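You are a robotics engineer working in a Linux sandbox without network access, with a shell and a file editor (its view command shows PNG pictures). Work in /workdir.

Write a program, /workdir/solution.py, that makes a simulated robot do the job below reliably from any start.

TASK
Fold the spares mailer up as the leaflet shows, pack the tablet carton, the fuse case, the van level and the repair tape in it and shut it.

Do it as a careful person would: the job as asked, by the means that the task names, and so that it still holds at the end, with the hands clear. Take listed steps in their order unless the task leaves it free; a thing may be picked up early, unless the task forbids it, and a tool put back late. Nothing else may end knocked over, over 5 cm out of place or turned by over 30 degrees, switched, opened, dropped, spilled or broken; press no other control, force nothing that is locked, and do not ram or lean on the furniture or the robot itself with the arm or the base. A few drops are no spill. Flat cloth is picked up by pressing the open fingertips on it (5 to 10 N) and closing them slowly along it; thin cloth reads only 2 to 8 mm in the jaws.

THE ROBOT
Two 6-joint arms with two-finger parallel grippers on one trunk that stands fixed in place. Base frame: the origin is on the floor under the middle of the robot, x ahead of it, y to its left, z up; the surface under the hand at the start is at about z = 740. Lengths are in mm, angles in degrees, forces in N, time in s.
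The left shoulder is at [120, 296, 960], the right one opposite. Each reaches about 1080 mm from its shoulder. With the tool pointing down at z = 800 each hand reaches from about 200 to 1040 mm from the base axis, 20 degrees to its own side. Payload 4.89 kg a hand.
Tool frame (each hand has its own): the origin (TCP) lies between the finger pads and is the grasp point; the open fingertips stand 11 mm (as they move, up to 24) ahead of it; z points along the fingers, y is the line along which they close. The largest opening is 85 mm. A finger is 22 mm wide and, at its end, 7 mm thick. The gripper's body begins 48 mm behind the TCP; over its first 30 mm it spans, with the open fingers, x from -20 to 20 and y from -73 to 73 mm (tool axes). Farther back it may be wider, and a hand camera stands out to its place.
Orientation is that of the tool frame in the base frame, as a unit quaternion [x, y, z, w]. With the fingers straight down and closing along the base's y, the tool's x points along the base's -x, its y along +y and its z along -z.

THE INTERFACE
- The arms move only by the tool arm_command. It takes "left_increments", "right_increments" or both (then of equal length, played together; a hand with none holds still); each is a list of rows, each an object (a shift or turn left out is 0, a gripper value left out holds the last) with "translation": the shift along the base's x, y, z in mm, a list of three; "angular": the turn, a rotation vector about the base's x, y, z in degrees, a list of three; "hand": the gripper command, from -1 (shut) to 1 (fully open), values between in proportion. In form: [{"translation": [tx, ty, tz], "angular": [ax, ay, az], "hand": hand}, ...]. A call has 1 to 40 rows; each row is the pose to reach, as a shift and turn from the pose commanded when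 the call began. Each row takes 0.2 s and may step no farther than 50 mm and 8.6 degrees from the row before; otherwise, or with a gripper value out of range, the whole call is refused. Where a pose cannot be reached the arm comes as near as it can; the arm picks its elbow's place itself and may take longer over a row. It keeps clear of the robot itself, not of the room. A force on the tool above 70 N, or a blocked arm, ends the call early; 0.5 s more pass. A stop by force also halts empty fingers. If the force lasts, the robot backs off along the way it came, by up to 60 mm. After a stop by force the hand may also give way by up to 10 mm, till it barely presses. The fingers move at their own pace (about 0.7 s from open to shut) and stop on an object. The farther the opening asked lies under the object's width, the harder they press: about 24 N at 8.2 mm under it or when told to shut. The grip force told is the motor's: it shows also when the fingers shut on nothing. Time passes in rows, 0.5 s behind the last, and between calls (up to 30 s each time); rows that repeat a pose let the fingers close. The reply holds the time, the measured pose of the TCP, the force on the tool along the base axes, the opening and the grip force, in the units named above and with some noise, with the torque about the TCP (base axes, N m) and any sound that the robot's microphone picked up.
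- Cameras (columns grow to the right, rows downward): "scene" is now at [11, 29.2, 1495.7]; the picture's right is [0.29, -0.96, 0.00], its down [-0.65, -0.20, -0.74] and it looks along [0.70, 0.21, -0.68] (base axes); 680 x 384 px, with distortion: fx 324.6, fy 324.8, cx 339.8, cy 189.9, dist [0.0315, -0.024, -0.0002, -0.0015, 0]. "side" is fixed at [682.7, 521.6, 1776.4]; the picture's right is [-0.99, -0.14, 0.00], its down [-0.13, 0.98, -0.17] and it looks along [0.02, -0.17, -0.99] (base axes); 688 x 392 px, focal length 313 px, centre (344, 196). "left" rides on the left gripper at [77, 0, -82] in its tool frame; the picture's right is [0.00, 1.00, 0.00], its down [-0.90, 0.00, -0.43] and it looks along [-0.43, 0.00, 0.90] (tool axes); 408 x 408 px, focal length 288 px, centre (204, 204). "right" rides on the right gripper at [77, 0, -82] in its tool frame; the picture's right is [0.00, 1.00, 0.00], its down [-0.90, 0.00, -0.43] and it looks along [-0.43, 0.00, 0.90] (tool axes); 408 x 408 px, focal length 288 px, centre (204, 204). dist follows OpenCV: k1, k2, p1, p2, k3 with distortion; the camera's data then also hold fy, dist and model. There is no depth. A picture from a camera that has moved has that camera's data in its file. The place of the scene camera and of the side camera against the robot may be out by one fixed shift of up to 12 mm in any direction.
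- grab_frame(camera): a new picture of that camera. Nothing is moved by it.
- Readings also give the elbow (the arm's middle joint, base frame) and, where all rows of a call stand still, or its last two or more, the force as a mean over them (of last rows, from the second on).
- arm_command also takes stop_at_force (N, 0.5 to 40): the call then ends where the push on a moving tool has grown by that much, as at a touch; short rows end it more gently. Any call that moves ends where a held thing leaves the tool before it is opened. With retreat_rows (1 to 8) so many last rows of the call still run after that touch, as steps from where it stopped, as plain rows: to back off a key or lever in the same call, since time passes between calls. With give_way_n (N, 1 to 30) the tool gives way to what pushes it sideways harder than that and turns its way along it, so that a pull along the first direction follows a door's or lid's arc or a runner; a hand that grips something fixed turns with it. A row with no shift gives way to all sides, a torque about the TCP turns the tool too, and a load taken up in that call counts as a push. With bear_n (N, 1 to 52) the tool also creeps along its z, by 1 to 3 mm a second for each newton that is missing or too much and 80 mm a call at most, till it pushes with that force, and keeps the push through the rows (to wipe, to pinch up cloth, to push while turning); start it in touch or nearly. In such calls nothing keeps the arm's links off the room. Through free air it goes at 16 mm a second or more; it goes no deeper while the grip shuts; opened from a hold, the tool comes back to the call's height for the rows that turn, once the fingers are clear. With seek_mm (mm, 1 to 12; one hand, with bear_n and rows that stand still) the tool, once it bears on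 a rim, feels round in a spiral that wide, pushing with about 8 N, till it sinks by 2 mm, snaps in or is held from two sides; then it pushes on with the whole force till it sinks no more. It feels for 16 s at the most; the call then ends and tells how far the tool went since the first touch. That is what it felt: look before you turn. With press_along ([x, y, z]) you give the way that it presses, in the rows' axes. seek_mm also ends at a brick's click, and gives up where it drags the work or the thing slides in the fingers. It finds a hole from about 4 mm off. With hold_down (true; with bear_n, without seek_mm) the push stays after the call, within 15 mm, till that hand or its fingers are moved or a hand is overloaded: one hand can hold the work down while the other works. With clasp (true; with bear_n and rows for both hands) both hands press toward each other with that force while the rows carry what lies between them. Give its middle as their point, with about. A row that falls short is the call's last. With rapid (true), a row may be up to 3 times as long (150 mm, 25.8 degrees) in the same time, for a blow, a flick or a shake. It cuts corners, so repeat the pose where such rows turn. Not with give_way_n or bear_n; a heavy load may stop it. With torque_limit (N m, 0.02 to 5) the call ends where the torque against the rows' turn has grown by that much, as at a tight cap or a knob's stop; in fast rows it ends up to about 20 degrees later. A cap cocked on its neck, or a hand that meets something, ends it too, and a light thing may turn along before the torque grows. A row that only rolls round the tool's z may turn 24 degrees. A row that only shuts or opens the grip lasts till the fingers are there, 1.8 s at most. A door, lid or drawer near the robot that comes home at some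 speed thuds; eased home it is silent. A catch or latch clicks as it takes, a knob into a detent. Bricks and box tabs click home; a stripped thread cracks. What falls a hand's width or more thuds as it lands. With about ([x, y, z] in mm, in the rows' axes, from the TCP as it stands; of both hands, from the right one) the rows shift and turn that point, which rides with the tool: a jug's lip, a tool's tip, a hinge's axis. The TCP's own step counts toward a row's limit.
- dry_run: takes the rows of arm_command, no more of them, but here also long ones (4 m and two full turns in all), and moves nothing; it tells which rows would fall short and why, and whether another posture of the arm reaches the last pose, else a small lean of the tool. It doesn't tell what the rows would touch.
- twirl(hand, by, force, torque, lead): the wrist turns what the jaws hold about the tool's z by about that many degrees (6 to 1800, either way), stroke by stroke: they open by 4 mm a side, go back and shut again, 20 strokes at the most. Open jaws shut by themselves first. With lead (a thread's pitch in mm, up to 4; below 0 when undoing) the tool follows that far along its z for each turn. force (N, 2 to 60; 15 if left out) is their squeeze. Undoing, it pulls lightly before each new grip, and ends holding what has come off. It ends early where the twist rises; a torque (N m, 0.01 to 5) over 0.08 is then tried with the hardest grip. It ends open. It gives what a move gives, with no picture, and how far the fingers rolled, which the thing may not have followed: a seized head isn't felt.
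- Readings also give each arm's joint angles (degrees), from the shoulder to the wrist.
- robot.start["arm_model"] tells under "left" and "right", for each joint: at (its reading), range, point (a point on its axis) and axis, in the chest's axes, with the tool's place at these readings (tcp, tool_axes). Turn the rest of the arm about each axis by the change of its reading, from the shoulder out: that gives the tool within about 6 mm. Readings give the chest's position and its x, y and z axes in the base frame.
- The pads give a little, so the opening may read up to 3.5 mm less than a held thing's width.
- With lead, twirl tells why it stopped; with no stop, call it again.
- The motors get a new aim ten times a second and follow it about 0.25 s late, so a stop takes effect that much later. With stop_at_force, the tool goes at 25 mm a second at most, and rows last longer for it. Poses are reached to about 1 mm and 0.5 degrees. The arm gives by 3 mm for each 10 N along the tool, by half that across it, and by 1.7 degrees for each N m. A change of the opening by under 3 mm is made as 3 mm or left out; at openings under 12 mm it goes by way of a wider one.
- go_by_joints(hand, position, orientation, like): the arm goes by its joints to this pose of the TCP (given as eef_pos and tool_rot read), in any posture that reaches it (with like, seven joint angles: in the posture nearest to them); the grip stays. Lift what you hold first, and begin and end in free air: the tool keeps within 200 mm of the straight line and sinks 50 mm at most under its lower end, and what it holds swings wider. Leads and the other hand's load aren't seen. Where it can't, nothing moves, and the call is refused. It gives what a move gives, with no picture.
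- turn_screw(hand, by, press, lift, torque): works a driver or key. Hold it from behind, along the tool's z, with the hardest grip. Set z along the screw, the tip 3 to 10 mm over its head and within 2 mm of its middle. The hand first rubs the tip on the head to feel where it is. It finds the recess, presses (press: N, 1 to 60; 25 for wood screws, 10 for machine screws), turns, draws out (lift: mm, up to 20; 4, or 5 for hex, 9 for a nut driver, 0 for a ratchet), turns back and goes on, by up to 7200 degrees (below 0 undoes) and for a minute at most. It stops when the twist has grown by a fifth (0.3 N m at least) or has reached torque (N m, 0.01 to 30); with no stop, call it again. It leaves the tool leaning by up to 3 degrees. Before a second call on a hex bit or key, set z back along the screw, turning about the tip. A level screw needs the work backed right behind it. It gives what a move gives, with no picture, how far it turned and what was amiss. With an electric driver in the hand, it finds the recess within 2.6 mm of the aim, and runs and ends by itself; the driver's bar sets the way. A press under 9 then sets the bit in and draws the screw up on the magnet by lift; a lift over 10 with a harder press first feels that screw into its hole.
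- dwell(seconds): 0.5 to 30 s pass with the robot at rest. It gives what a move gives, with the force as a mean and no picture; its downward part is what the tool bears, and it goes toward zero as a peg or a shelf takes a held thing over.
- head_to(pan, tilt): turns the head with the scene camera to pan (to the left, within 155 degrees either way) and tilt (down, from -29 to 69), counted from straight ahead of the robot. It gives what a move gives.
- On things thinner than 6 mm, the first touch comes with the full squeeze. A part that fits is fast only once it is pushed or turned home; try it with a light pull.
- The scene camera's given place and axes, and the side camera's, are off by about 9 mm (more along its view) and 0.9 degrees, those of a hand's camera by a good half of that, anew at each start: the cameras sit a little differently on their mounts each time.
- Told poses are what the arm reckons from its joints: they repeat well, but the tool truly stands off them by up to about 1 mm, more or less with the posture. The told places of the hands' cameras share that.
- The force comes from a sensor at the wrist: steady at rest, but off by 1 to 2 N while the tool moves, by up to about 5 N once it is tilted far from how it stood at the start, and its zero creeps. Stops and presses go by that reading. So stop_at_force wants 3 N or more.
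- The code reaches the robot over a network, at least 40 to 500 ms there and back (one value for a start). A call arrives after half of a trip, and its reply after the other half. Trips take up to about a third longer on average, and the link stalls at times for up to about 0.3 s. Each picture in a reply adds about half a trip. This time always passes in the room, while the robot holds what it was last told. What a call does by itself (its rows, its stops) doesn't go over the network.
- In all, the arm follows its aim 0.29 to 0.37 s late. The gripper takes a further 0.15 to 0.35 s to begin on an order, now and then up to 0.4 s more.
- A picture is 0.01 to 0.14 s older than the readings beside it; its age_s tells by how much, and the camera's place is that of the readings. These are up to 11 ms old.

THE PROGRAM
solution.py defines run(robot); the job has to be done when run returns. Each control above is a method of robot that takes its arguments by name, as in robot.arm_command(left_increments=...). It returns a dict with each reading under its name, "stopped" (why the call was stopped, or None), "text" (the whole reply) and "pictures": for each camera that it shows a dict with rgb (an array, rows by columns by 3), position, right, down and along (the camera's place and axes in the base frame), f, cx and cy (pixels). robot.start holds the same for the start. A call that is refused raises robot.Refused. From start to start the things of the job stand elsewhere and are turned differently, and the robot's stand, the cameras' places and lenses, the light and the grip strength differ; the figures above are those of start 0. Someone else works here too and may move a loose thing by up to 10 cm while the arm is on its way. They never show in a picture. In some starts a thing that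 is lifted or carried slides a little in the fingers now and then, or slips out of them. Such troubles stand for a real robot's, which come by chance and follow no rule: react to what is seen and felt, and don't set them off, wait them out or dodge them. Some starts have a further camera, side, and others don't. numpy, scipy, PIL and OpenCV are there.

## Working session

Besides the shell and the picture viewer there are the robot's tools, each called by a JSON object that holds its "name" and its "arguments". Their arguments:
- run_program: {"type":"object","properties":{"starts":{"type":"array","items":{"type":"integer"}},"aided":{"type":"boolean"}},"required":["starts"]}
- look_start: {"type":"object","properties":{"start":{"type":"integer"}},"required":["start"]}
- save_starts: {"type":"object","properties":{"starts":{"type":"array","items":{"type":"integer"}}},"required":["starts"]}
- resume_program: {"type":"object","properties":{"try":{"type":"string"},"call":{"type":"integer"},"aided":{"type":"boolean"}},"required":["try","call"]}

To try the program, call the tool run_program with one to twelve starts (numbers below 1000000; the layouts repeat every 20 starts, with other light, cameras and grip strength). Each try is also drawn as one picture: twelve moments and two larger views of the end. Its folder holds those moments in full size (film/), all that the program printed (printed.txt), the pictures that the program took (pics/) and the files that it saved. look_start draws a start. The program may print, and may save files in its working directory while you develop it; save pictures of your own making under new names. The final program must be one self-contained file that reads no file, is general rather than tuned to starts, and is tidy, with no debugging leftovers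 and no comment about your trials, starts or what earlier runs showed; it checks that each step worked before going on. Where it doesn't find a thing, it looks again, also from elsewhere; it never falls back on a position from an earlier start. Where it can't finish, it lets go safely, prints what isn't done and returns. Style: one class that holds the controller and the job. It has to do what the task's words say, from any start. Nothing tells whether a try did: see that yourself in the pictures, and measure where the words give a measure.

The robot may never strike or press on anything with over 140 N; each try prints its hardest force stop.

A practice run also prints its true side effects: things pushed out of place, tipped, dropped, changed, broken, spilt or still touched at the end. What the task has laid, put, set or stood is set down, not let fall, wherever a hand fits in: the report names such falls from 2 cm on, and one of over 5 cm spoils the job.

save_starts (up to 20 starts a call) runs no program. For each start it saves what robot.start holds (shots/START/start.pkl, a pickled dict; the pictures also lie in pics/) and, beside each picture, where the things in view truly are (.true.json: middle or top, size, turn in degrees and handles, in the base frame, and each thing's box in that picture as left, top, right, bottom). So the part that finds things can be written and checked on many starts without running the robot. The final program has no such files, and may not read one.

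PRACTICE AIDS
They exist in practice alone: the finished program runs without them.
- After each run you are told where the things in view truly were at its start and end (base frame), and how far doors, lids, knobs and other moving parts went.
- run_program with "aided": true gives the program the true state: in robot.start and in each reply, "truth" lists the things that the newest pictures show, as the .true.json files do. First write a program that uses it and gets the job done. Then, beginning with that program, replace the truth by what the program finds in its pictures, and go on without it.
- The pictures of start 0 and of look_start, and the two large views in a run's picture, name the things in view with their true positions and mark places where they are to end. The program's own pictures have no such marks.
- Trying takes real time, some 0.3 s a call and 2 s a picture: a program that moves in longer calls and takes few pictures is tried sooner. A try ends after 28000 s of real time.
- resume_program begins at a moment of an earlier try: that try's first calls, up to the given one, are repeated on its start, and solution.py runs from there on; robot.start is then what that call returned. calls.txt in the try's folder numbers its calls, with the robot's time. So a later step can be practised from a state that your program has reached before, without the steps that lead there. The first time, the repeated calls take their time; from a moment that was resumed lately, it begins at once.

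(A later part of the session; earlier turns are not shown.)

```bash
cd /workdir; ls; ls src dev | head -100; wc -l src/*.py; grep "card.*haul\|haul.*card" /tmp/after.txt | head -30
```

```text
dev
pics
runs
shots
solution.py
src
start0
sum.py
dev:
aid.py
base.py
common.py
crop.py
data.py
e1.py
e2.py
e3.py
e4.py
e5.py
ed.py
ends.py
ev.sh
fixcheck.py
fold.py
g1.py
g2.py
g3.py
geo.py
head.py
helpers.py
init.py
k1.py
k2.py
k3.py
k4.py
lay.py
leafcheck.py
leaflets.pkl
mall.sh
mcases.sh
mk.sh
mkres.py
mock.py
mock2.py
mont.py
motion.py
msum.py
ortho.py
ov.py
pack.py
r1.py
r2.py
r3.py
r4.py
r_survey.py
see0.py
see1.py
see2.py
shut.py
solution_059.py
src_bak_044
src_bak_058
src_bak_061
t1.py
t_tray.py
t_tray2.py
tables.pkl
top.py
v1.py
v2.py
v3.py
v4.py
v5.py
v6.py

src:
a_head.py
b_motion.py
c_see.py
d_items.py
dev.py
e_fold.py
f_shut.py
final.sh
mk.sh
  362 src/a_head.py
  147 src/b_motion.py
  345 src/c_see.py
  259 src/d_items.py
   82 src/dev.py
  328 src/e_fold.py
  166 src/f_shut.py
 1689 total
      call 211 11 ['haul:959', 'carry_in:1082', 'stow:1095'] {'left card': (-1.5, 1)} {}
      call 206 10 ['haul:959', 'carry_in:1081', 'stow:1095'] {'left card': (-0.9, 9)} {}
      call 207 8 ['haul:959', 'carry_in:1082', 'stow:1095'] {'left card': (-0.9, 0)} {}
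      call 211 4 ['haul:959', 'carry_in:1081', 'stow:1095'] {'right card': (0.9, 2)} {}
      call 212 9 ['haul:959', 'carry_in:1082', 'stow:1095'] {'right card': (0.9, 0)} {}
      call 181 8 ['haul:959', 'carry_in:1081', 'stow:1095'] {'right card': (2.9, 5)} {}
      call 211 11 ['haul:959', 'carry_in:1082', 'stow:1095'] {'left card': (-1.4, 1)} {}
      call 211 4 ['haul:959', 'carry_in:1081', 'stow:1095'] {'right card': (0.9, 2)} {}
      call 212 9 ['haul:959', 'carry_in:1082', 'stow:1095'] {'right card': (0.9, 0)} {}
      call 206 10 ['haul:959', 'carry_in:1081', 'stow:1095'] {'left card': (-1.2, 8)} {}
      call 207 8 ['haul:959', 'carry_in:1082', 'stow:1095'] {'left card': (-1.2, 0)} {}
      call 211 11 ['haul:959', 'carry_in:1082', 'stow:1095'] {'left card': (-1.4, 1)} {}
      call 206 10 ['haul:959', 'carry_in:1081', 'stow:1095'] {'left card': (-0.7, 9)} {}
      call 207 8 ['haul:959', 'carry_in:1082', 'stow:1095'] {'left card': (-0.7, 0)} {}
      call 199 4 ['haul:959', 'carry_in:1081', 'stow:1095'] {'right card': (0.2, 3)} {}
      call 200 9 ['haul:959', 'carry_in:1082', 'stow:1095'] {'right card': (0.2, 0)} {}
      call 201 4 ['haul:959', 'carry_in:1081', 'stow:1095'] {'right card': (1.8, 3)} {}
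      call 202 8 ['haul:959', 'carry_in:1082', 'stow:1095'] {'right card': (1.8, 0)} {}
      call 204 4 ['haul:959', 'carry_in:1081', 'stow:1095'] {'right card': (1.0, 3)} {}
      call 205 9 ['haul:959', 'carry_in:1082', 'stow:1095'] {'right card': (1.0, 0)} {}
      call 204 4 ['haul:959', 'carry_in:1081', 'stow:1095'] {'right card': (1.4, 2)} {}
      call 205 9 ['haul:959', 'carry_in:1082', 'stow:1095'] {'right card': (1.4, 0)} {}
      call 211 4 ['haul:959', 'carry_in:1081', 'stow:1095'] {'right card': (0.9, 2)} {}
      call 212 9 ['haul:959', 'carry_in:1082', 'stow:1095'] {'right card': (0.9, 0)} {}
      call 211 12 ['haul:959', 'carry_in:1082', 'stow:1095'] {'left card': (-1.3, 2)} {}
      call 204 4 ['haul:959', 'carry_in:1081', 'stow:1095'] {'right card': (1.4, 2)} {}
      call 205 9 ['haul:959', 'carry_in:1082', 'stow:1095'] {'right card': (1.4, 0)} {}
      call 211 4 ['haul:959', 'carry_in:1081', 'stow:1095'] {'right card': (1.0, 3)} {}
      call 212 9 ['haul:959', 'carry_in:1082', 'stow:1095'] {'right card': (1.0, 0)} {}
      call 211 11 ['haul:959', 'carry_in:1082', 'stow:1095'] {'left card': (-1.5, 1)} {}
```

```bash
cd /workdir; cat src/d_items.py
```

```text
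    # ------------------------------------------------------------------ handling the things

    def crowding(self, name, hand, pose):
        """By how much the fingers, a low camera, the hand and the arm come too near to other things in this pose."""
        fingers = [pose.p + pose.R @ (x, way * (pose.gap / 2 + 7), z) for way in (-1, 1) for x, z in ((-8, 15), (8, 15), (8, -15))]
        camera = pose.p + pose.R @ CAMERA
        return (max(0, 16 - self.clearance(fingers, name)) + max(0, 40 - self.elbow_room(hand, pose))
                + max(0, 32 - self.card_room(pose)) + max(0, min(35 - self.clearance(camera, name), TABLE + 50 - camera[2])))

    def plan_grasp(self, name, hand, packing=False):
        """The plainest grasp of a thing within the hand's reach, or None.

        For packing, the jaws span the thing's width and the hand leans, so that it will clear the lid.
        """
        centre, yaw = self.items[name]
        length, width, height = ITEMS[name]
        home, is_round = homeward(hand, centre), length == width
        ways = (product((0, 2), (20, 14), (0,)) if packing else product(range(4), (0, 12, 22, 30, 37, 43), (0, 1)))
        grasps = []
        for (quarter, tilt, off_centre), skew in product(ways, (0, -10, 10, -20, 20, -30, 30)):
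            along, span = (width, length) if quarter % 2 else (length, width)
            square = (home if is_round else yaw) + 90 * quarter
            gap = span if is_round else (span + 22 * abs(sind(skew))) / cosd(skew)
            if gap > 69 or abs(wrap(square + skew - home)) > 105 or (is_round and off_centre):
                continue
            out = heading(square + skew)
            rotation = axes(-out * sind(tilt) - UP * cosd(tilt), out)
            tips = centre + heading(square) * off_centre * (along / 2 - 17) + UP * max(height - 12, 4 + 11 * sind(tilt))
            pose = Pose(tips - rotation[:, 2] * finger_length(span), rotation, min(OPEN, gap + 26))
            if min(spare_reach(hand, shifted(pose, UP * rise)) for rise in (0, 40)) > 7:
                cost = (abs(tilt - 20 * packing) + (0.1 if is_round else 1.5) * abs(skew)
                        + 6 * off_centre + 30 * (quarter % 2) + 8 * self.crowding(name, hand, pose))
                grasps.append(Grasp(cost, pose, span))
        return min(grasps, key=lambda grasp: grasp.cost, default=None)

    def holds(self, hand):
        """Whether the part-shut jaws press on a thing."""
        return self.readings[hand + "_grasp_force"] > 2.5

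    def check_hold(self, name, hand):
        if not self.holds(hand):
            self.dropped.add(name)
            raise RuntimeError(f"the {name} slipped out")

    def draw_nearer(self, name):
        """Drags a far thing toward an arm, with the fingertips on its top.  Tells whether an arm could."""
        (centre, yaw), (length, width, height) = self.items[name], ITEMS[name]
        nearer = self.nearer_hand(name)
        for (lean, stroke), hand in product(((48, 55), (48, 30), (55, 30)), (nearer, HAND[-SIDE[nearer]])):
            home = heading(homeward(hand, centre))
            spot = -home * 12
            if stroke < 55:
                # At the end of the arm's reach: toward the nearest corner, but not so near that the thing would tip.
                corner = turn(UP, yaw) @ (np.sign(home @ turn(UP, yaw)) * vec(length / 2 - 4, width / 2 - 4, 0))
                spot = (home * length / 2 if length == width else corner) - home * 9
            touch = fingertip_on(hand, centre + UP * height + spot, lean)
            camera = [touch.p + touch.R @ CAMERA + home * along for along in (0, 35, 70)]
            if 1 < spare_reach(hand, touch) < 160 and self.elbow_room(hand, touch) > 20 and self.clearance(camera, name) > 25:
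                self.park(HAND[-SIDE[hand]])
                self.rub(hand, touch, lambda pose: shifted(pose, home * stroke, pace=5.0), 4)
                self.look_at_item(name, hand)
                return True
        return False

    def pick(self, name, hand, packing=False):
        """Takes a thing that has just been looked at, and lifts it off the table.  Returns the grasp."""
        missed = False
        for _ in range(5):
            planned, grasp = self.items[name][0], self.plan_grasp(name, hand, packing)
            if not grasp:
                raise RuntimeError(f"the {name} is out of reach")
            near = drawn_back(shifted(grasp.pose, UP * 26), 12)
            self.park(HAND[-SIDE[hand]])
            self.travel(hand, drawn_back(near, 50))
            self.go(hand, near)
            # From so near, the fingers may hide its outline: a look from above then has to do.
            missed = not self.sight(name, self.look(hand)) and not missed
            if missed:
                self.look_at_item(name, hand)
            elif np.linalg.norm(self.items[name][0] - planned) < 8:
                break
        else:
            raise RuntimeError(f"the {name} does not lie still")
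        pose = shifted(grasp.pose, self.items[name][0] - planned, pace=SLOW)
        if self.go(hand, pose, stop_at_force=8):
            raise RuntimeError(f"a finger met something beside the {name}")
        self.jaws(hand, grasp.span - (7 if name == "repair tape" else 9))
        self.go(hand, shifted(self.aim[hand], UP * 30, pace=SLOW))
        if not self.holds(hand) or (packing and self.opening(hand) > grasp.span + 5):
            self.go(hand, shifted(self.aim[hand], -UP * 28, pace=SLOW), stop_at_force=4)
            raise RuntimeError(f"the {name} was not gripped")
        return grasp._replace(pose=pose)

    def haul(self, name, hand, goal):
        """Carries a thing to a pose: as low as it is held, but over any card in the way, the arm over the leaflet."""
        start = self.aim[hand]
        card = self.world(0, 0, 0) + np.vstack(
            [EDGES[name][0] @ R.T + p for name, (R, p) in folded(self.angles).items()]) @ turn(UP, self.yaw).T
        near = cKDTree(np.linspace(start.p, goal.p, 30)[:, :2]).query(card[:, :2])[0] < 100
        height = max(start.p[2], goal.p[2], card[near, 2].max(initial=0) + 45)
        for extra in range(0, 101, 20):
            way = [shifted(pose, UP * (height + extra - pose.p[2]), pace=35.0) for pose in (start, goal)]
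            if min(self.elbow_room(hand, row) for row in self.rows(hand, way) if row.p[2] > height + extra - 1) > 25:
                break
        self.go(hand, *way, goal)
        self.check_hold(name, hand)

    def set_down(self, name, hand, goal, play, *way):
        """Lowers a thing along a way until it rests at `goal`, and lets go of it."""
        self.check_hold(name, hand)
        self.go(hand, *way, shifted(goal, UP * 5, pace=SLOW), shifted(goal, -UP * 9, pace=3.0), stop_at_force=4)
        self.check_hold(name, hand)
        if self.aim[hand].p[2] > goal.p[2] + 12:
            raise RuntimeError(f"something is in the way of the {name}")
        self.jaws(hand, self.opening(hand) + play)
        self.go(hand, shifted(self.aim[hand], UP * 30, pace=SLOW), drawn_back(shifted(self.aim[hand], UP * 45), 55, pace=FAST))

    def put_back(self, name, hand, grasp):
        """Returns a thing that is still in the hand to where it was taken from."""
        if self.holds(hand):
            home = grasp.pose._replace(gap=None)
            self.go(hand, shifted(self.aim[hand], UP * 20, pace=SLOW))
            self.haul(name, hand, shifted(home, UP * 30))
            self.set_down(name, hand, home, 20)

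    def work_ground(self):
        """Points of the table that the blank and the hands need at the place of work."""
        lanes = [(side * x, y, 0) for side in HAND for x in (190, 250, 310, 370) for y in (-50, 20, 90)]
        return self.workplace + np.vstack([BLANK, lanes]) @ turn(UP, WORK_YAW).T

    def within_reach(self, points, side, margin=0):
        """Which points the hand of this side reaches with ease, its arm passing wide of the mailer's lid."""
        out = points[..., :2] - ARM_AXIS[HAND[side]]
        lid = (self.workplace + heading(WORK_YAW + 90) * LID_PLANE)[:2] - ARM_AXIS[HAND[side]]
        reach = np.linalg.norm(out, axis=-1)
        passing = np.linalg.norm(lid - out * np.clip(out @ lid / reach ** 2, 0, 1)[..., None], axis=-1)
        aside = side * (points - self.workplace) @ heading(WORK_YAW)
        from_wing = np.linalg.norm(out - lid - side * 135 * heading(WORK_YAW)[:2], axis=-1)
        return np.min([reach - 425, 885 - reach, passing - 160, from_wing - 125, aside], axis=0) > margin

    def plan_move(self, name, hand):
        """Where this hand had best put a thing, to be out of the way and ready for packing: the cost and the spot."""
        grasp = self.plan_grasp(name, hand)
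        spots = np.array([(x, y, TABLE) for x in range(250, 900, 10) for y in range(-500, 700, 10)])
        room, off_route = (cKDTree(ground[:, :2]).query(spots[:, :2])[0] for ground in (
            np.vstack([self.work_ground(), swept([(self.origin, self.yaw)])]), swept(self.route())))
        apart, leaflet, inside = self.gaps(spots, name).min(0), self.fixtures.query(spots[:, :2])[0], self.inside_table(spots)
        # Until the blank has been fetched, the left side is kept for it.
        handy = np.any([self.within_reach(spots, side, 15) for side in (HAND if self.angles["front"] else (1,))], axis=0)
        other = HAND[-SIDE[hand]]
        short_of_other = SIDE[hand] * (PARKING[other][1] - spots[:, 1]) > 125
        usable = (room > 58) & (apart > 52) & (leaflet > 80) & (inside > 45) & short_of_other
        costs = (np.maximum(0, 90 - np.minimum(room, off_route)) + 4 * np.maximum(0, 58 - off_route) + 100 * ~handy
                 + 1.5 * np.maximum(0, 75 - apart) + np.maximum(0, 140 - leaflet) + np.maximum(0, 90 - inside)
                 + 0.05 * np.linalg.norm(spots - self.workplace, axis=1)
                 + 15 * (np.linalg.norm(spots[:, :2] - ARM_AXIS[other], axis=1) < 900))
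        for cost, spot in sorted(zip(costs[usable], spots[usable]), key=lambda option: option[0]) if grasp else ():
            goal = self.placing(name, hand, grasp, spot)
            if spare_reach(hand, goal) > 30 and self.crowding(name, hand, goal) < 3:
                return grasp.cost + cost, hand, spot
        return np.inf, hand, None

    def placing(self, name, hand, grasp, spot):
        """The pose that sets a thing down on a spot, with the hand turned toward its arm."""
        centre = self.items[name][0]
        turned = swung(grasp.pose, centre, UP, homeward(hand, spot) - bearing(grasp.pose.R[:, 0]))
        return shifted(turned, spot - centre)

    def set_aside(self, name):
        """Moves a thing to a free spot, with the hand that does that best."""
        self.look_at_item(name, self.nearer_hand(name))
        for _ in range(6):
            cost, hand, spot = min(self.plan_move(name, hand) for hand in SIDE)
            if cost < 160 or not self.draw_nearer(name):
                break
        if spot is None:
            raise RuntimeError(f"there is no way to move the {name}")
        grasp = self.pick(name, hand)
        goal = self.placing(name, hand, grasp, spot)._replace(gap=None)
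        try:
            self.haul(name, hand, shifted(goal, UP * 30))
            self.set_down(name, hand, goal, 20)
        except RuntimeError:
            self.put_back(name, hand, grasp)
            raise
        self.items[name] = (spot, self.items[name][1] + bearing(goal.R[:, 0]) - bearing(grasp.pose.R[:, 0]))
        self.park(hand)

    def clear_way(self, way):
        """Sets aside what the blank would run into, on this way or at the place of work.  Tells whether it did."""
        gaps = [self.gaps(points)[1:].min(1) for points in (swept([(self.origin, self.yaw)]), swept(way), self.work_ground())]
        crowding = [name for name, now, passing, working in zip(self.items, *gaps) if passing < min(8, now - 3) or working < 18]
        for name in crowding:
            self.insist(self.set_aside, name)
        return bool(crowding)

    def side_of(self, name):
        return 1 if self.local(self.items[name][0])[0] > 0 else -1

    def handy(self, name):
        """Whether a thing lies where the hand of its side can take it for packing."""
        side = self.side_of(name)
        grasp = self.plan_grasp(name, HAND[side], packing=True)
        return self.within_reach(self.items[name][0], side) and grasp and grasp.cost < 150

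    def bring_nearer(self):
        for name in sorted(self.items, key=lambda name: np.linalg.norm(self.items[name][0] - self.workplace)):
            if not self.handy(name):
                self.insist(self.set_aside, name)

    def carry_in(self, name, side):
        """Takes a thing from the table and sets it down in its place in the mailer."""
        hand = HAND[side]
        self.look_at_item(name, hand)
        if not self.handy(name):
            self.set_aside(name)
            raise RuntimeError(f"the {name} had to be moved first")
        if self.side_of(name) != side:
            raise RuntimeError(f"the {name} lies on the other side now")
        grasp = self.pick(name, hand, packing=True)
        centre = self.items[name][0]
        facing = swung(grasp.pose, centre, UP, self.yaw - 90 - bearing(grasp.pose.R[:, 0]), gap=None)
        goal = shifted(facing, self.world(*STOWAGE[name]) - centre)
        above = shifted(goal, self.along(0, -14, 74 - STOWAGE[name][2]), pace=35.0)
        try:
            if self.local(centre)[1] > 140:
                self.haul(name, hand, shifted(grasp.pose, self.world(side * 245, 140, 30) - centre, gap=None))
            self.haul(name, hand, shifted(facing, self.world(side * 245, -10, 30) - centre))
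            self.go(hand, shifted(self.aim[hand], UP * 44, pace=BRISK), above, above)
            self.set_down(name, hand, goal, 7, shifted(goal, UP * 25, pace=SLOW))
        except RuntimeError:
            self.put_back(name, hand, grasp)
            raise

    def stow(self, name):
        """Puts a thing in the mailer; if it comes to lie astray there, the fingertips draw it toward its place."""
        side = self.side_of(name)
        self.park(HAND[-side])
        self.locate(side, self.top_view(side))
        if self.place_in_mailer(name) is None:
            self.carry_in(name, side)
        before = np.inf
        while True:
            self.locate(side, self.top_view(side))
            place = self.place_in_mailer(name)
            if place is None:
                raise RuntimeError(f"the {name} does not show in the mailer")
            astray = STOWAGE[name][:2] - place
            if (abs(astray) < (10, 17)).all() or np.linalg.norm(astray) > before - 3:
                return
            before = np.linalg.norm(astray)
            touch = self.tip((*place, 15), (place[0] / 250, 0.3 + place[1] / 150, -1), (0, -1, 0))
            self.rub(HAND[side], touch, lambda pose: shifted(pose, self.along(*astray, 0), pace=5.0), 4, doubt=60)

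    def pack(self):
        for name in ITEMS:
            self.insist(self.stow, name, tries=6)
            del self.items[name]
```

```bash
cd /workdir; cat src/a_head.py src/b_motion.py
```

```text
"""Folds a card mailer, packs four spares in it and shuts it, with two arms.

Lengths are in mm and angles in degrees.  The mailer's own frame lies on the table under the
middle of its base: x to the right, y toward the lid, z up.  `side` is +1 for its right and -1
for its left; at the place of work each hand serves its own side.

Every step checks itself and raises RuntimeError after a mishap; it is then begun anew.
"""
import re
from collections import namedtuple
from contextlib import suppress
from itertools import combinations, product

import cv2
import numpy as np
from scipy import ndimage, optimize
from scipy.spatial import cKDTree
from scipy.spatial.transform import Rotation

TABLE = 740.0
CARD = 3.0
UP = np.array([0.0, 0.0, 1.0])
HAND = {1: "right", -1: "left"}
SIDE = {"right": 1, "left": -1}
ARM_AXIS = {"left": np.array([60.0, 420.0]), "right": np.array([60.0, -420.0])}
SHOULDER, ARM_LINK, ARM_RADIUS = 960.0, 408.5, 45.0
# The x and z of the upper front edge of the beam that carries both arms.
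BEAM_EDGE = np.array([170.0, 800.0])
PARKING = {"left": np.array([430.0, 620.0, 1030.0]), "right": np.array([420.0, -330.0, 1060.0])}
CAMERA = np.array([77.0, 0.0, -82.0])
OPEN, SHUT = 85.0, 0.0
FAST, BRISK, SLOW = 46.0, 24.0, 10.0

# In the mailer's frame: where its front wall is taken, and the plane of its upright lid.
FRONT_GRIP = np.array([-35.0, -56.5, 2.5])
LID_PLANE = 57.5
# How steeply the hand comes in to take the flat front wall, and how far its shutting jaws shove the blank.
FRONT_PITCH, FRONT_SHOVE = 30.0, 17.0
# The mailer's heading at the place of work: its front wall faces the robot.
WORK_YAW = -90.0

# Things to pack: length, width and height.
ITEMS = {
    "tablet carton": (78.0, 46.0, 19.0),
    "fuse case": (62.0, 44.0, 18.0),
    "van level": (56.0, 44.0, 16.0),
    "repair tape": (54.0, 54.0, 19.0),
}

# Where each is set down in the mailer: two layers of two, clear of the lid's flaps.
STOWAGE = {
    "tablet carton": (-32.0, 5.0, CARD),
    "fuse case": (32.0, 5.0, CARD),
    "van level": (-32.0, 5.0, CARD + 19),
    "repair tape": (32.0, 5.0, CARD + 18),
}

# A pose of the TCP, with the opening of the jaws and the length of a row on the way there.
Pose = namedtuple("Pose", "p R gap pace", defaults=(None, FAST))
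# A way to take a thing: how awkward it is, the hand's pose and the width between the pads.
Grasp = namedtuple("Grasp", "cost pose span")


def vec(*values):
    return np.array(values, float)


def unit(v):
    return np.asarray(v, float) / np.linalg.norm(v)


def sind(angle):
    return np.sin(np.radians(angle))


def cosd(angle):
    return np.cos(np.radians(angle))


def wrap(angle, period=360.0):
    return (angle + period / 2) % period - period / 2


def bearing(v):
    return np.degrees(np.arctan2(v[1], v[0]))


def heading(angle):
    return vec(cosd(angle), sind(angle), 0)


def turn(axis, angle):
    return Rotation.from_rotvec(unit(axis) * np.radians(angle)).as_matrix()


def axes(z, x):
    """The tool orientation with this z axis and an x axis as near as can be to `x`."""
    z = unit(z)
    x = unit(np.asarray(x, float) - z * np.dot(x, z))
    return np.column_stack([x, np.cross(z, x), z])


def finger_length(gap):
    """How far the fingertips stand ahead of the TCP at this opening."""
    return 24.3 - 13.3 * (gap / OPEN) ** 2.1


def shifted(pose, by, **changes):
    return pose._replace(p=pose.p + by, **changes)


def drawn_back(pose, by, **changes):
    return shifted(pose, -pose.R[:, 2] * by, **changes)


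def swung(pose, pivot, axis, angle, **changes):
    rotation = turn(axis, angle)
    return pose._replace(p=pivot + rotation @ (pose.p - pivot), R=rotation @ pose.R, **changes)


def homeward(hand, point):
    """The direction from a point to the axis that this arm turns about."""
    return bearing(ARM_AXIS[hand] - point[:2])


def wrist_joints(hand, pose):
    """Where the three joints of the wrist are from the shoulder, the hand's own first."""
    wrist = pose.p - 242 * pose.R[:, 2] - vec(*ARM_AXIS[hand], SHOULDER)
    offset = np.degrees(np.arcsin(min(1, 127 / np.hypot(*wrist[:2]))))
    out = heading(bearing(wrist) - SIDE[hand] * offset)
    middle = wrist - 100 * unit(np.cross(pose.R[:, 2], np.cross(UP, out)))
    return wrist, middle, out * (middle @ out) + UP * middle[2]


def spare_reach(hand, pose):
    """How far the arm is from being stretched straight, folded right up or on the robot's own beam in this pose."""
    joint = wrist_joints(hand, pose)[2]
    stretch = np.linalg.norm(joint)
    over_beam = np.linalg.norm(np.maximum(0, vec(ARM_AXIS[hand][0], SHOULDER) + joint[::2] - BEAM_EDGE))
    return min(2 * ARM_LINK - stretch, stretch - 160, over_beam - 63)


def skeleton(hand, pose):
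    """Points along the hand, its camera, the wrist and the forearm."""
    *joints, last = wrist_joints(hand, pose)
    elbow = last / 2 + axes(last, UP)[:, 0] * np.sqrt(max(0, ARM_LINK ** 2 - last @ last / 4))
    chain = [pose.p + pose.R @ point for point in ((0, 0, -40), (55, 0, -90), (0, 0, -120))]
    chain += [vec(*ARM_AXIS[hand], SHOULDER) + joint for joint in (*joints, last, elbow)]
    return np.vstack([np.linspace(a, b, 8) for a, b in zip(chain, chain[1:])])


def overlook(point, height, azimuth):
    """A pose with the tool straight down and the hand's camera, from this direction, on a point of the table."""
    out = heading(azimuth)
    return Pose(point + UP * height + out * (0.477 * (height + 82) - 77), axes(-UP, out), OPEN)


def vantage(hand, point, height):
    """A pose with this hand's camera on a point of the table: from above, or aslant if the point is far."""
    home = homeward(hand, point)
    for slant in range(0, 56, 4):
        pose = swung(overlook(point, height, home), point, heading(home + 90), slant)
        pose = shifted(pose, UP * max(0, TABLE + height - pose.p[2]))
        if spare_reach(hand, pose) > 15:
            break
    return pose


def fingertip_on(hand, point, lean):
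    """A pose with the shut fingertips on a point, and the hand leaning back toward its arm."""
    home = heading(homeward(hand, point))
    rotation = axes(-home * sind(lean) - UP * cosd(lean), home)
    return Pose(point - rotation @ (11, 0, finger_length(SHUT)), rotation, SHUT)


def die_cut():
    """The blank's panels: parent, a point on the hinge, the outward direction and the outline."""
    def both(half):
        return half + [(-x, y) for x, y in reversed(half)]

    panels = {
        "base": (None, (0, 0), (0, 0), both([(98.2, -56.5), (98.2, 56.5)])),
        "front": ("base", (0, -56.5), (0, -1), both([(95, -56.5), (95, -114.5)])),
        "back": ("base", (0, 56.5), (0, 1), both([(95, 56.5), (95, 114.8)])),
        "lid": ("back", (0, 114.8), (0, 1), both([(87, 114.8), (87, 224.2)])),
        "tuck": ("lid", (0, 224.2), (0, 1), both([(84, 224.2), (84, 255), (78, 270), (64, 276)])),
    }
    ear = [(95, 59.5), (145, 59.5), (145, 100), (122, 113), (95, 113)]
    wing = [(87, 118), (103, 123), (118, 138), (135, 166), (135, 206), (87, 218)]
    for side, hand in HAND.items():
        for name, parent, outline in (
            ("front ear", "front", [(x, -y) for x, y in ear]),
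            ("back ear", "back", ear),
            ("outer wall", "base", [(98.2, -58), (156.3, -58), (156.3, 58), (98.2, 58)]),
            ("wall top", hand + " outer wall", [(156.3, -55), (163.1, -55), (163.1, 55), (156.3, 55)]),
            ("inner wall", hand + " wall top", [(163.1, -54), (220, -52), (220, 52), (163.1, 54)]),
            ("wing", "lid", wing),
        ):
            panels[f"{hand} {name}"] = (parent, (side * outline[0][0], 0), (side, 0),
                                        [(side * x, y) for x, y in outline])
    return panels


PANELS = die_cut()


def folded(angles):
    """Where each panel is when the creases stand at these angles: a rotation and a shift."""
    frames = {"base": (np.eye(3), np.zeros(3))}
    for name, (parent, hinge, out, _) in list(PANELS.items())[1:]:
        bend, pivot = turn(np.cross((*out, 0), UP), angles[name]), vec(*hinge, CARD / 2)
        rotation, shift = frames[parent]
        frames[name] = (rotation @ bend, rotation @ (pivot - bend @ pivot) + shift)
    return frames


def edge_points(name):
    """Points along a panel's edges on both faces, with their directions.  The base has four slots, too."""
    corners = np.array(PANELS[name][3], float)
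    lines = [(a, b, z, 7) for a, b in zip(corners, np.roll(corners, -1, 0)) for z in (0, CARD)]
    if name == "base":
        lines += [(vec(sx * x, sy * 19), vec(sx * x, sy * 41), CARD, 2) for sx, sy, x in product(HAND, HAND, (90, 94))]
    samples = [((*(a + (b - a) * t), z), (*unit(b - a), 0)) for a, b, z, step in lines
               for count in [max(1, round(np.linalg.norm(b - a) / step))] for t in (np.arange(count) + 0.5) / count]
    return np.array(samples).transpose(1, 0, 2)


EDGES = {name: edge_points(name) for name in PANELS}
BLANK = np.vstack([points[points[:, 2] == 0][::3] for points, _ in EDGES.values()])


def swept(places):
    """Points on the flat blank's edges at each of these places and headings."""
    return np.vstack([origin + BLANK @ turn(UP, yaw).T for origin, yaw in places])


def visible_edges(angles, eye):
    """The card's edges that can be seen from `eye`: points, directions and panels, in the mailer's frame."""
    frames = folded(angles)
    points = np.vstack([EDGES[name][0] @ R.T + p for name, (R, p) in frames.items()])
    directions = np.vstack([EDGES[name][1] @ R.T for name, (R, _) in frames.items()])
    owners = np.concatenate([[name] * len(EDGES[name][0]) for name in frames])
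    shown = np.ones(len(points), bool)
    for name, (R, p) in frames.items():
        start, end = (points - p) @ R - UP * CARD / 2, (eye - p) @ R - UP * CARD / 2
        crossing = start + (end - start) * (start[:, 2] / (start[:, 2] - end[2] + 1e-9))[:, None]
        corners = np.array(PANELS[name][3])
        sides = np.roll(corners, -1, 0) - corners
        offsets = crossing[:, None, :2] - corners
        turns = sides[:, 0] * offsets[..., 1] - sides[:, 1] * offsets[..., 0]
        shown &= ~((start[:, 2] * end[2] < 0) & ((turns > 0).all(1) | (turns < 0).all(1)))
    return points[shown], directions[shown], owners[shown]


def project(shot, points):
    """Where points show in a picture: columns, rows and whether they lie inside it."""
    view = (points - shot["position"]) @ np.array([shot["right"], shot["down"], shot["along"]]).T
    x, y = (np.clip(view[..., i] / np.maximum(view[..., 2], 1), -1.5, 1.5) for i in (0, 1))
    k1, k2, p1, p2, k3 = shot.get("dist", (0,) * 5)
    r2 = x * x + y * y
    gain = 1 + r2 * (k1 + r2 * (k2 + r2 * k3))
    x, y = x * gain + 2 * p1 * x * y + p2 * (r2 + 2 * x * x), y * gain + p1 * (r2 + 2 * y * y) + 2 * p2 * x * y
    u, v = shot["f"] * x + shot["cx"] - 0.5, shot.get("fy", shot["f"]) * y + shot["cy"] - 0.5
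    rows, columns = shot["rgb"].shape[:2]
    return u.astype("f4"), v.astype("f4"), (u > 1) & (v > 1) & (u < columns - 2) & (v < rows - 2) & (r2 < 2)


def table_points(shot, pixels):
    """The points of the table top that show at these pixels of a hand's camera."""
    slopes = (pixels + 0.5 - (shot["cx"], shot["cy"])) / shot["f"]
    rays = slopes @ np.array([shot["right"], shot["down"]]) + shot["along"]
    return shot["position"] + rays * ((TABLE - shot["position"][2]) / rays[:, 2:])


def plan_view(shot, centre, radius, cell, height=0.0):
    """A picture laid out on a level grid: its points, their colours and which are in view."""
    steps = np.arange(-radius, radius, cell)
    x, y = np.meshgrid(centre[0] + steps, centre[1] + steps, indexing="ij")
    points = np.dstack([x, y, np.full(x.shape, TABLE + height)])
    u, v, seen = project(shot, points)
    return points, cv2.remap(shot["rgb"], u, v, cv2.INTER_LINEAR).astype("f4"), seen


def remounted(shot, error):
    """A picture's data, put right for a shift and a turn of the camera on its mount."""
    frame = np.column_stack([shot["right"], shot["down"], shot["along"]])
    right, down, along = (frame @ Rotation.from_rotvec(error[3:], degrees=True).as_matrix()).T
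    return {**shot, "position": shot["position"] + frame @ error[:3], "right": right, "down": down, "along": along}


def brownish(colours, seen):
    """Which pixels in view show wood or card, thin dark lines included."""
    if not seen.any():
        return seen
    soft = cv2.GaussianBlur(colours, (0, 0), 1) + 8
    warmth = np.log(soft[..., 0] / soft[..., 2])
    return seen & ~ndimage.binary_opening(warmth < 0.4 * np.percentile(warmth[seen], 75), iterations=3)


def edge_field(colours, seen, outlines=False):
    """For each pixel the strength and the doubled direction of the edge through it, on wood and card only.

    With `outlines`, their edges against other things count as well.
    """
    logs = np.log(cv2.GaussianBlur(colours, (0, 0), 0.7) + 12)
    tint = cv2.GaussianBlur(logs[..., 1] - logs[..., 2], (0, 0), 1)
    field = sum((cv2.Sobel(layer, -1, 1, 0) + 1j * cv2.Sobel(layer, -1, 0, 1)) ** 2
                for layer in (logs.mean(2), 1.5 * tint))
    brown = brownish(colours, seen)
    inner = ndimage.binary_erosion(brown, iterations=3)
    usable = ndimage.binary_dilation(brown, iterations=3) if outlines else inner
    field = usable * field / (abs(field) + (4 * np.median(abs(field[inner])) if inner.any() else 0) + 1e-9)
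    field = np.dstack([field.real, field.imag]).astype("f4")
    return (field - cv2.GaussianBlur(field, (0, 0), 12)) * usable[..., None]


def picture_edges(shot, outlines=False):
    return edge_field(shot["rgb"].astype("f4"), np.ones(shot["rgb"].shape[:2], bool), outlines)


def edge_match(shot, field, edges, origin, yaw):
    """How well each edge point agrees with the picture, with the mailer at this place."""
    u, v, _ = project(shot, origin + np.array([edges[0], edges[0] + edges[1]]) @ turn(UP, yaw).T)
    run = u[1] - u[0] + 1j * (v[1] - v[0])
    found = cv2.remap(field, u[:1], v[:1], cv2.INTER_LINEAR)[0]
    return -((found[:, 0] + 1j * found[:, 1]) * np.conj(run / (abs(run) + 1e-9)) ** 2).real


def item_colours(name, colours, seen):
    """Which pixels may belong to a thing, and which have its telling colour, judged against the wood."""
    wood = brownish(colours, seen)
    if not wood.any():
        return wood, wood
    logs = np.log(cv2.GaussianBlur(colours, (0, 0), 0.8) + 8)
    logs -= np.median(logs[wood], axis=0)
    red, yellow, light = logs[..., 0] - logs[..., 1], logs[..., 1] - logs[..., 2], logs[..., 1]
    white = (np.hypot(red, yellow) > 0.2) & (red < 0) & (abs(yellow + 0.2) < 0.22) & (light > -0.6)
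    body, key = {
        "tablet carton": (white, red < -0.38),
        "fuse case": (yellow < -0.42, yellow < -0.55),
        "van level": (yellow > 0.3, yellow > 0.5),
        "repair tape": (red > 0.25, red > 0.45),
    }[name]
    return body & seen, body & key & seen


class MailerJob:
    def __init__(self, robot):
        self.robot = robot
        self.readings = robot.start
        self.aim = {hand: Pose(*self.measured(hand), min(OPEN, self.opening(hand))) for hand in SIDE}
        self.mount_errors = {hand: np.zeros(6) for hand in SIDE}
        self.clicks = 0
        # The table: its near corner, the ways along and in from its front edge, its depth and what stands on it.
        self.corner = self.edge = self.inward = self.depth = self.fixtures = self.workplace = None
        # The mailer: its place, its creases and the last picture it was found in.
        self.origin = self.yaw = self.view = None
        self.angles = dict.fromkeys(PANELS, 0.0)
        # The place and heading of each thing that is still to be packed, and which may have fallen on their faces.
        self.items = {}
        self.dropped = set()

    # ------------------------------------------------------------------ moving the arms

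    def measured(self, hand):
        return (np.array(self.readings[hand + "_eef_pos"], float),
                Rotation.from_quat(self.readings[hand + "_tool_rot"]).as_matrix())

    def opening(self, hand):
        return self.readings[hand + "_grip_width"]

    def take_readings(self, reply):
        self.readings = reply
        self.clicks += "".join(re.findall(r"heard:.*", reply["text"])).count("click")

    def wait(self, seconds):
        self.take_readings(self.robot.dwell(seconds=seconds))

    def rows(self, hand, path):
        """Cuts a path into rows that the arm accepts."""
        last, rows = self.aim[hand], []
        for pose in path:
            spin = Rotation.from_matrix(pose.R @ last.R.T).as_rotvec(degrees=True)
            count = max(np.linalg.norm(pose.p - last.p) / pose.pace, np.linalg.norm(spin) / min(8.3, pose.pace / 2.5))
            count = max(1, int(np.ceil(count - 1e-6)))
            gap = last.gap if pose.gap is None else pose.gap
            rows += [Pose(last.p + (pose.p - last.p) * t, Rotation.from_rotvec(spin * t, degrees=True).as_matrix() @ last.R, gap)
                     for t in np.arange(1, count + 1) / count]
            last = rows[-1]
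        return rows

    def increments(self, hand, rows):
        start = self.aim[hand]
        return [{"translation": (row.p - start.p).round(3).tolist(),
                 "angular": Rotation.from_matrix(row.R @ start.R.T).as_rotvec(degrees=True).round(4).tolist(),
                 "hand": float(np.clip(2 * row.gap / OPEN - 1, -1, 1))} for row in rows]

    def move(self, paths, **options):
        """Plays one path for each hand named, together.  Tells whether a touch that was asked for ended it."""
        todo = {hand: self.rows(hand, path) for hand, path in paths.items()}
        while any(todo.values()):
            count, before = min(40, max(map(len, todo.values()))), dict(self.aim)
            batch = {hand: (rows + rows[-1:] * 40)[:count] for hand, rows in todo.items() if rows}
            pinching = [hand for hand in SIDE if self.pinches(hand) and all(row.gap == SHUT for row in batch.get(hand, ()))]
            self.take_readings(self.robot.arm_command(
                **{hand + "_increments": self.increments(hand, rows) for hand, rows in batch.items()}, **options))
            stop = self.readings["stopped"] or ""
            short = re.search(r"hand out of reach.*", self.readings["text"])
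            row = re.search(r"row (\d+)", stop or (short.group() if short else ""))
            done = int(np.clip(int(row.group(1)), 1, count)) if row else count
            for hand, rows in batch.items():
                self.aim[hand] = rows[done - 1]
                if stop or short or "bear_n" in options:
                    self.aim[hand] = Pose(*self.measured(hand), rows[done - 1].gap)
                todo[hand] = self.rows(hand, (rows[done - 1:] if stop else []) + todo[hand][count:])
            if stop and "left the tool" not in stop:
                if "as much as was asked" in stop:
                    return True
                raise RuntimeError(stop)
            if stop and any(self.opening(hand) < 1.5 for hand in pinching):
                raise RuntimeError("the card slipped out of the fingers")
            if not stop and any(np.linalg.norm(self.aim[hand].p - rows[-1].p) > 25 for hand, rows in batch.items()):
                # At the end of its reach an arm may have no way out but the one that it came by.
                self.move({hand: [row._replace(gap=None) for row in [before[hand], *rows][:done][:-5:-1]]
                           for hand, rows in batch.items()})
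                raise RuntimeError("a hand fell short of its aim")
        return False

    def go(self, hand, *path, **options):
        return self.move({hand: path}, **options)

    def jaws(self, hand, gap):
        self.go(hand, self.aim[hand]._replace(gap=gap))

    def pinches(self, hand):
        """Whether the shut jaws have card between them."""
        return self.aim[hand].gap == SHUT and 1.5 < self.opening(hand) < 11

    def check_pinch(self, hand, what):
        if not self.pinches(hand):
            raise RuntimeError(f"the {hand} hand has no hold on the {what}")

    def pinch(self, hand, what):
        self.jaws(hand, SHUT)
        self.check_pinch(hand, what)

    def travel(self, hand, goal):
        """Goes up, across and down to a pose, high enough to pass over the mailer as it stands."""
        height = TABLE + (265 if self.angles["back"] else 150)
        way = []
        if np.linalg.norm((goal.p - self.aim[hand].p)[:2]) > 40:
            for pose in (self.aim[hand], goal):
                pose = shifted(pose, UP * max(0.0, height - pose.p[2]), pace=FAST)
                while spare_reach(hand, pose) < 10 and np.linalg.norm(ARM_AXIS[hand] - pose.p[:2]) > 600:
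                    pose = shifted(pose, 10 * heading(homeward(hand, pose.p)))
                way += [pose, pose]
        self.go(hand, *way, goal)

    def park(self, hand):
        """Takes a hand out of the other one's way and out of the head's view."""
        if np.linalg.norm(self.aim[hand].p - PARKING[hand]) > 10:
            self.travel(hand, Pose(PARKING[hand], axes(-UP, (-1, 0, 0))))

    def back_off(self, hand):
        """Opens a hand, draws it back along its fingers and then forward, away from an upright lid."""
        if self.aim[hand].p[2] < TABLE + 200:
            self.jaws(hand, min(OPEN, self.opening(hand) + 28))
            steep = self.aim[hand].R[2, 2] < -0.85
            path = [drawn_back(self.aim[hand], 55 if steep else 90, pace=BRISK)]
            if self.angles["back"] and abs(self.local(path[0].p)[1]) < 120:
                path.append(shifted(path[0], self.along(0, -60, 60), pace=FAST))
            self.go(hand, *path)

    # ------------------------------------------------------------------ poses on the mailer

    def along(self, *direction):
        return turn(UP, self.yaw) @ vec(*direction)

    def world(self, *point):
        return self.origin + self.along(*point)

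    def local(self, points):
        return (points - self.origin) @ turn(UP, self.yaw)

    def tip(self, point, z, x, gap=SHUT, pace=FAST):
        """The pose that has the fingertips, once shut, at a point of the mailer's frame."""
        rotation = turn(UP, self.yaw) @ axes(z, x)
        return Pose(self.world(*point) - rotation[:, 2] * finger_length(SHUT), rotation, gap, pace)

    def open_tips(self, point, z, x, gap, pace=FAST):
        """The pose that has this point midway between the fingertips, as they stand at this opening."""
        return drawn_back(self.tip(point, z, x, gap, pace), finger_length(gap) - finger_length(SHUT))

    def leaning(self, side, point, lean, gap=SHUT, pace=FAST, x=(0, -1, 0)):
        """As `tip`, with the hand leaning out toward its own side."""
        return self.tip(point, (-side * sind(lean), 0, -cosd(lean)), x, gap, pace)

    def lookout(self, side):
        """Where a hand waits, clear of the mailer and with its camera on it."""
        return self.leaning(side, (side * 110, -60, 195), 20, OPEN)

    def top_view(self, side):
        """Where a hand's camera looks down into the mailer and on the lid's flaps."""
        return self.leaning(side, (side * 85, 10, 280), 8, OPEN)

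    def let_go(self, side):
        self.back_off(HAND[side])
        self.go(HAND[side], self.lookout(side))
```

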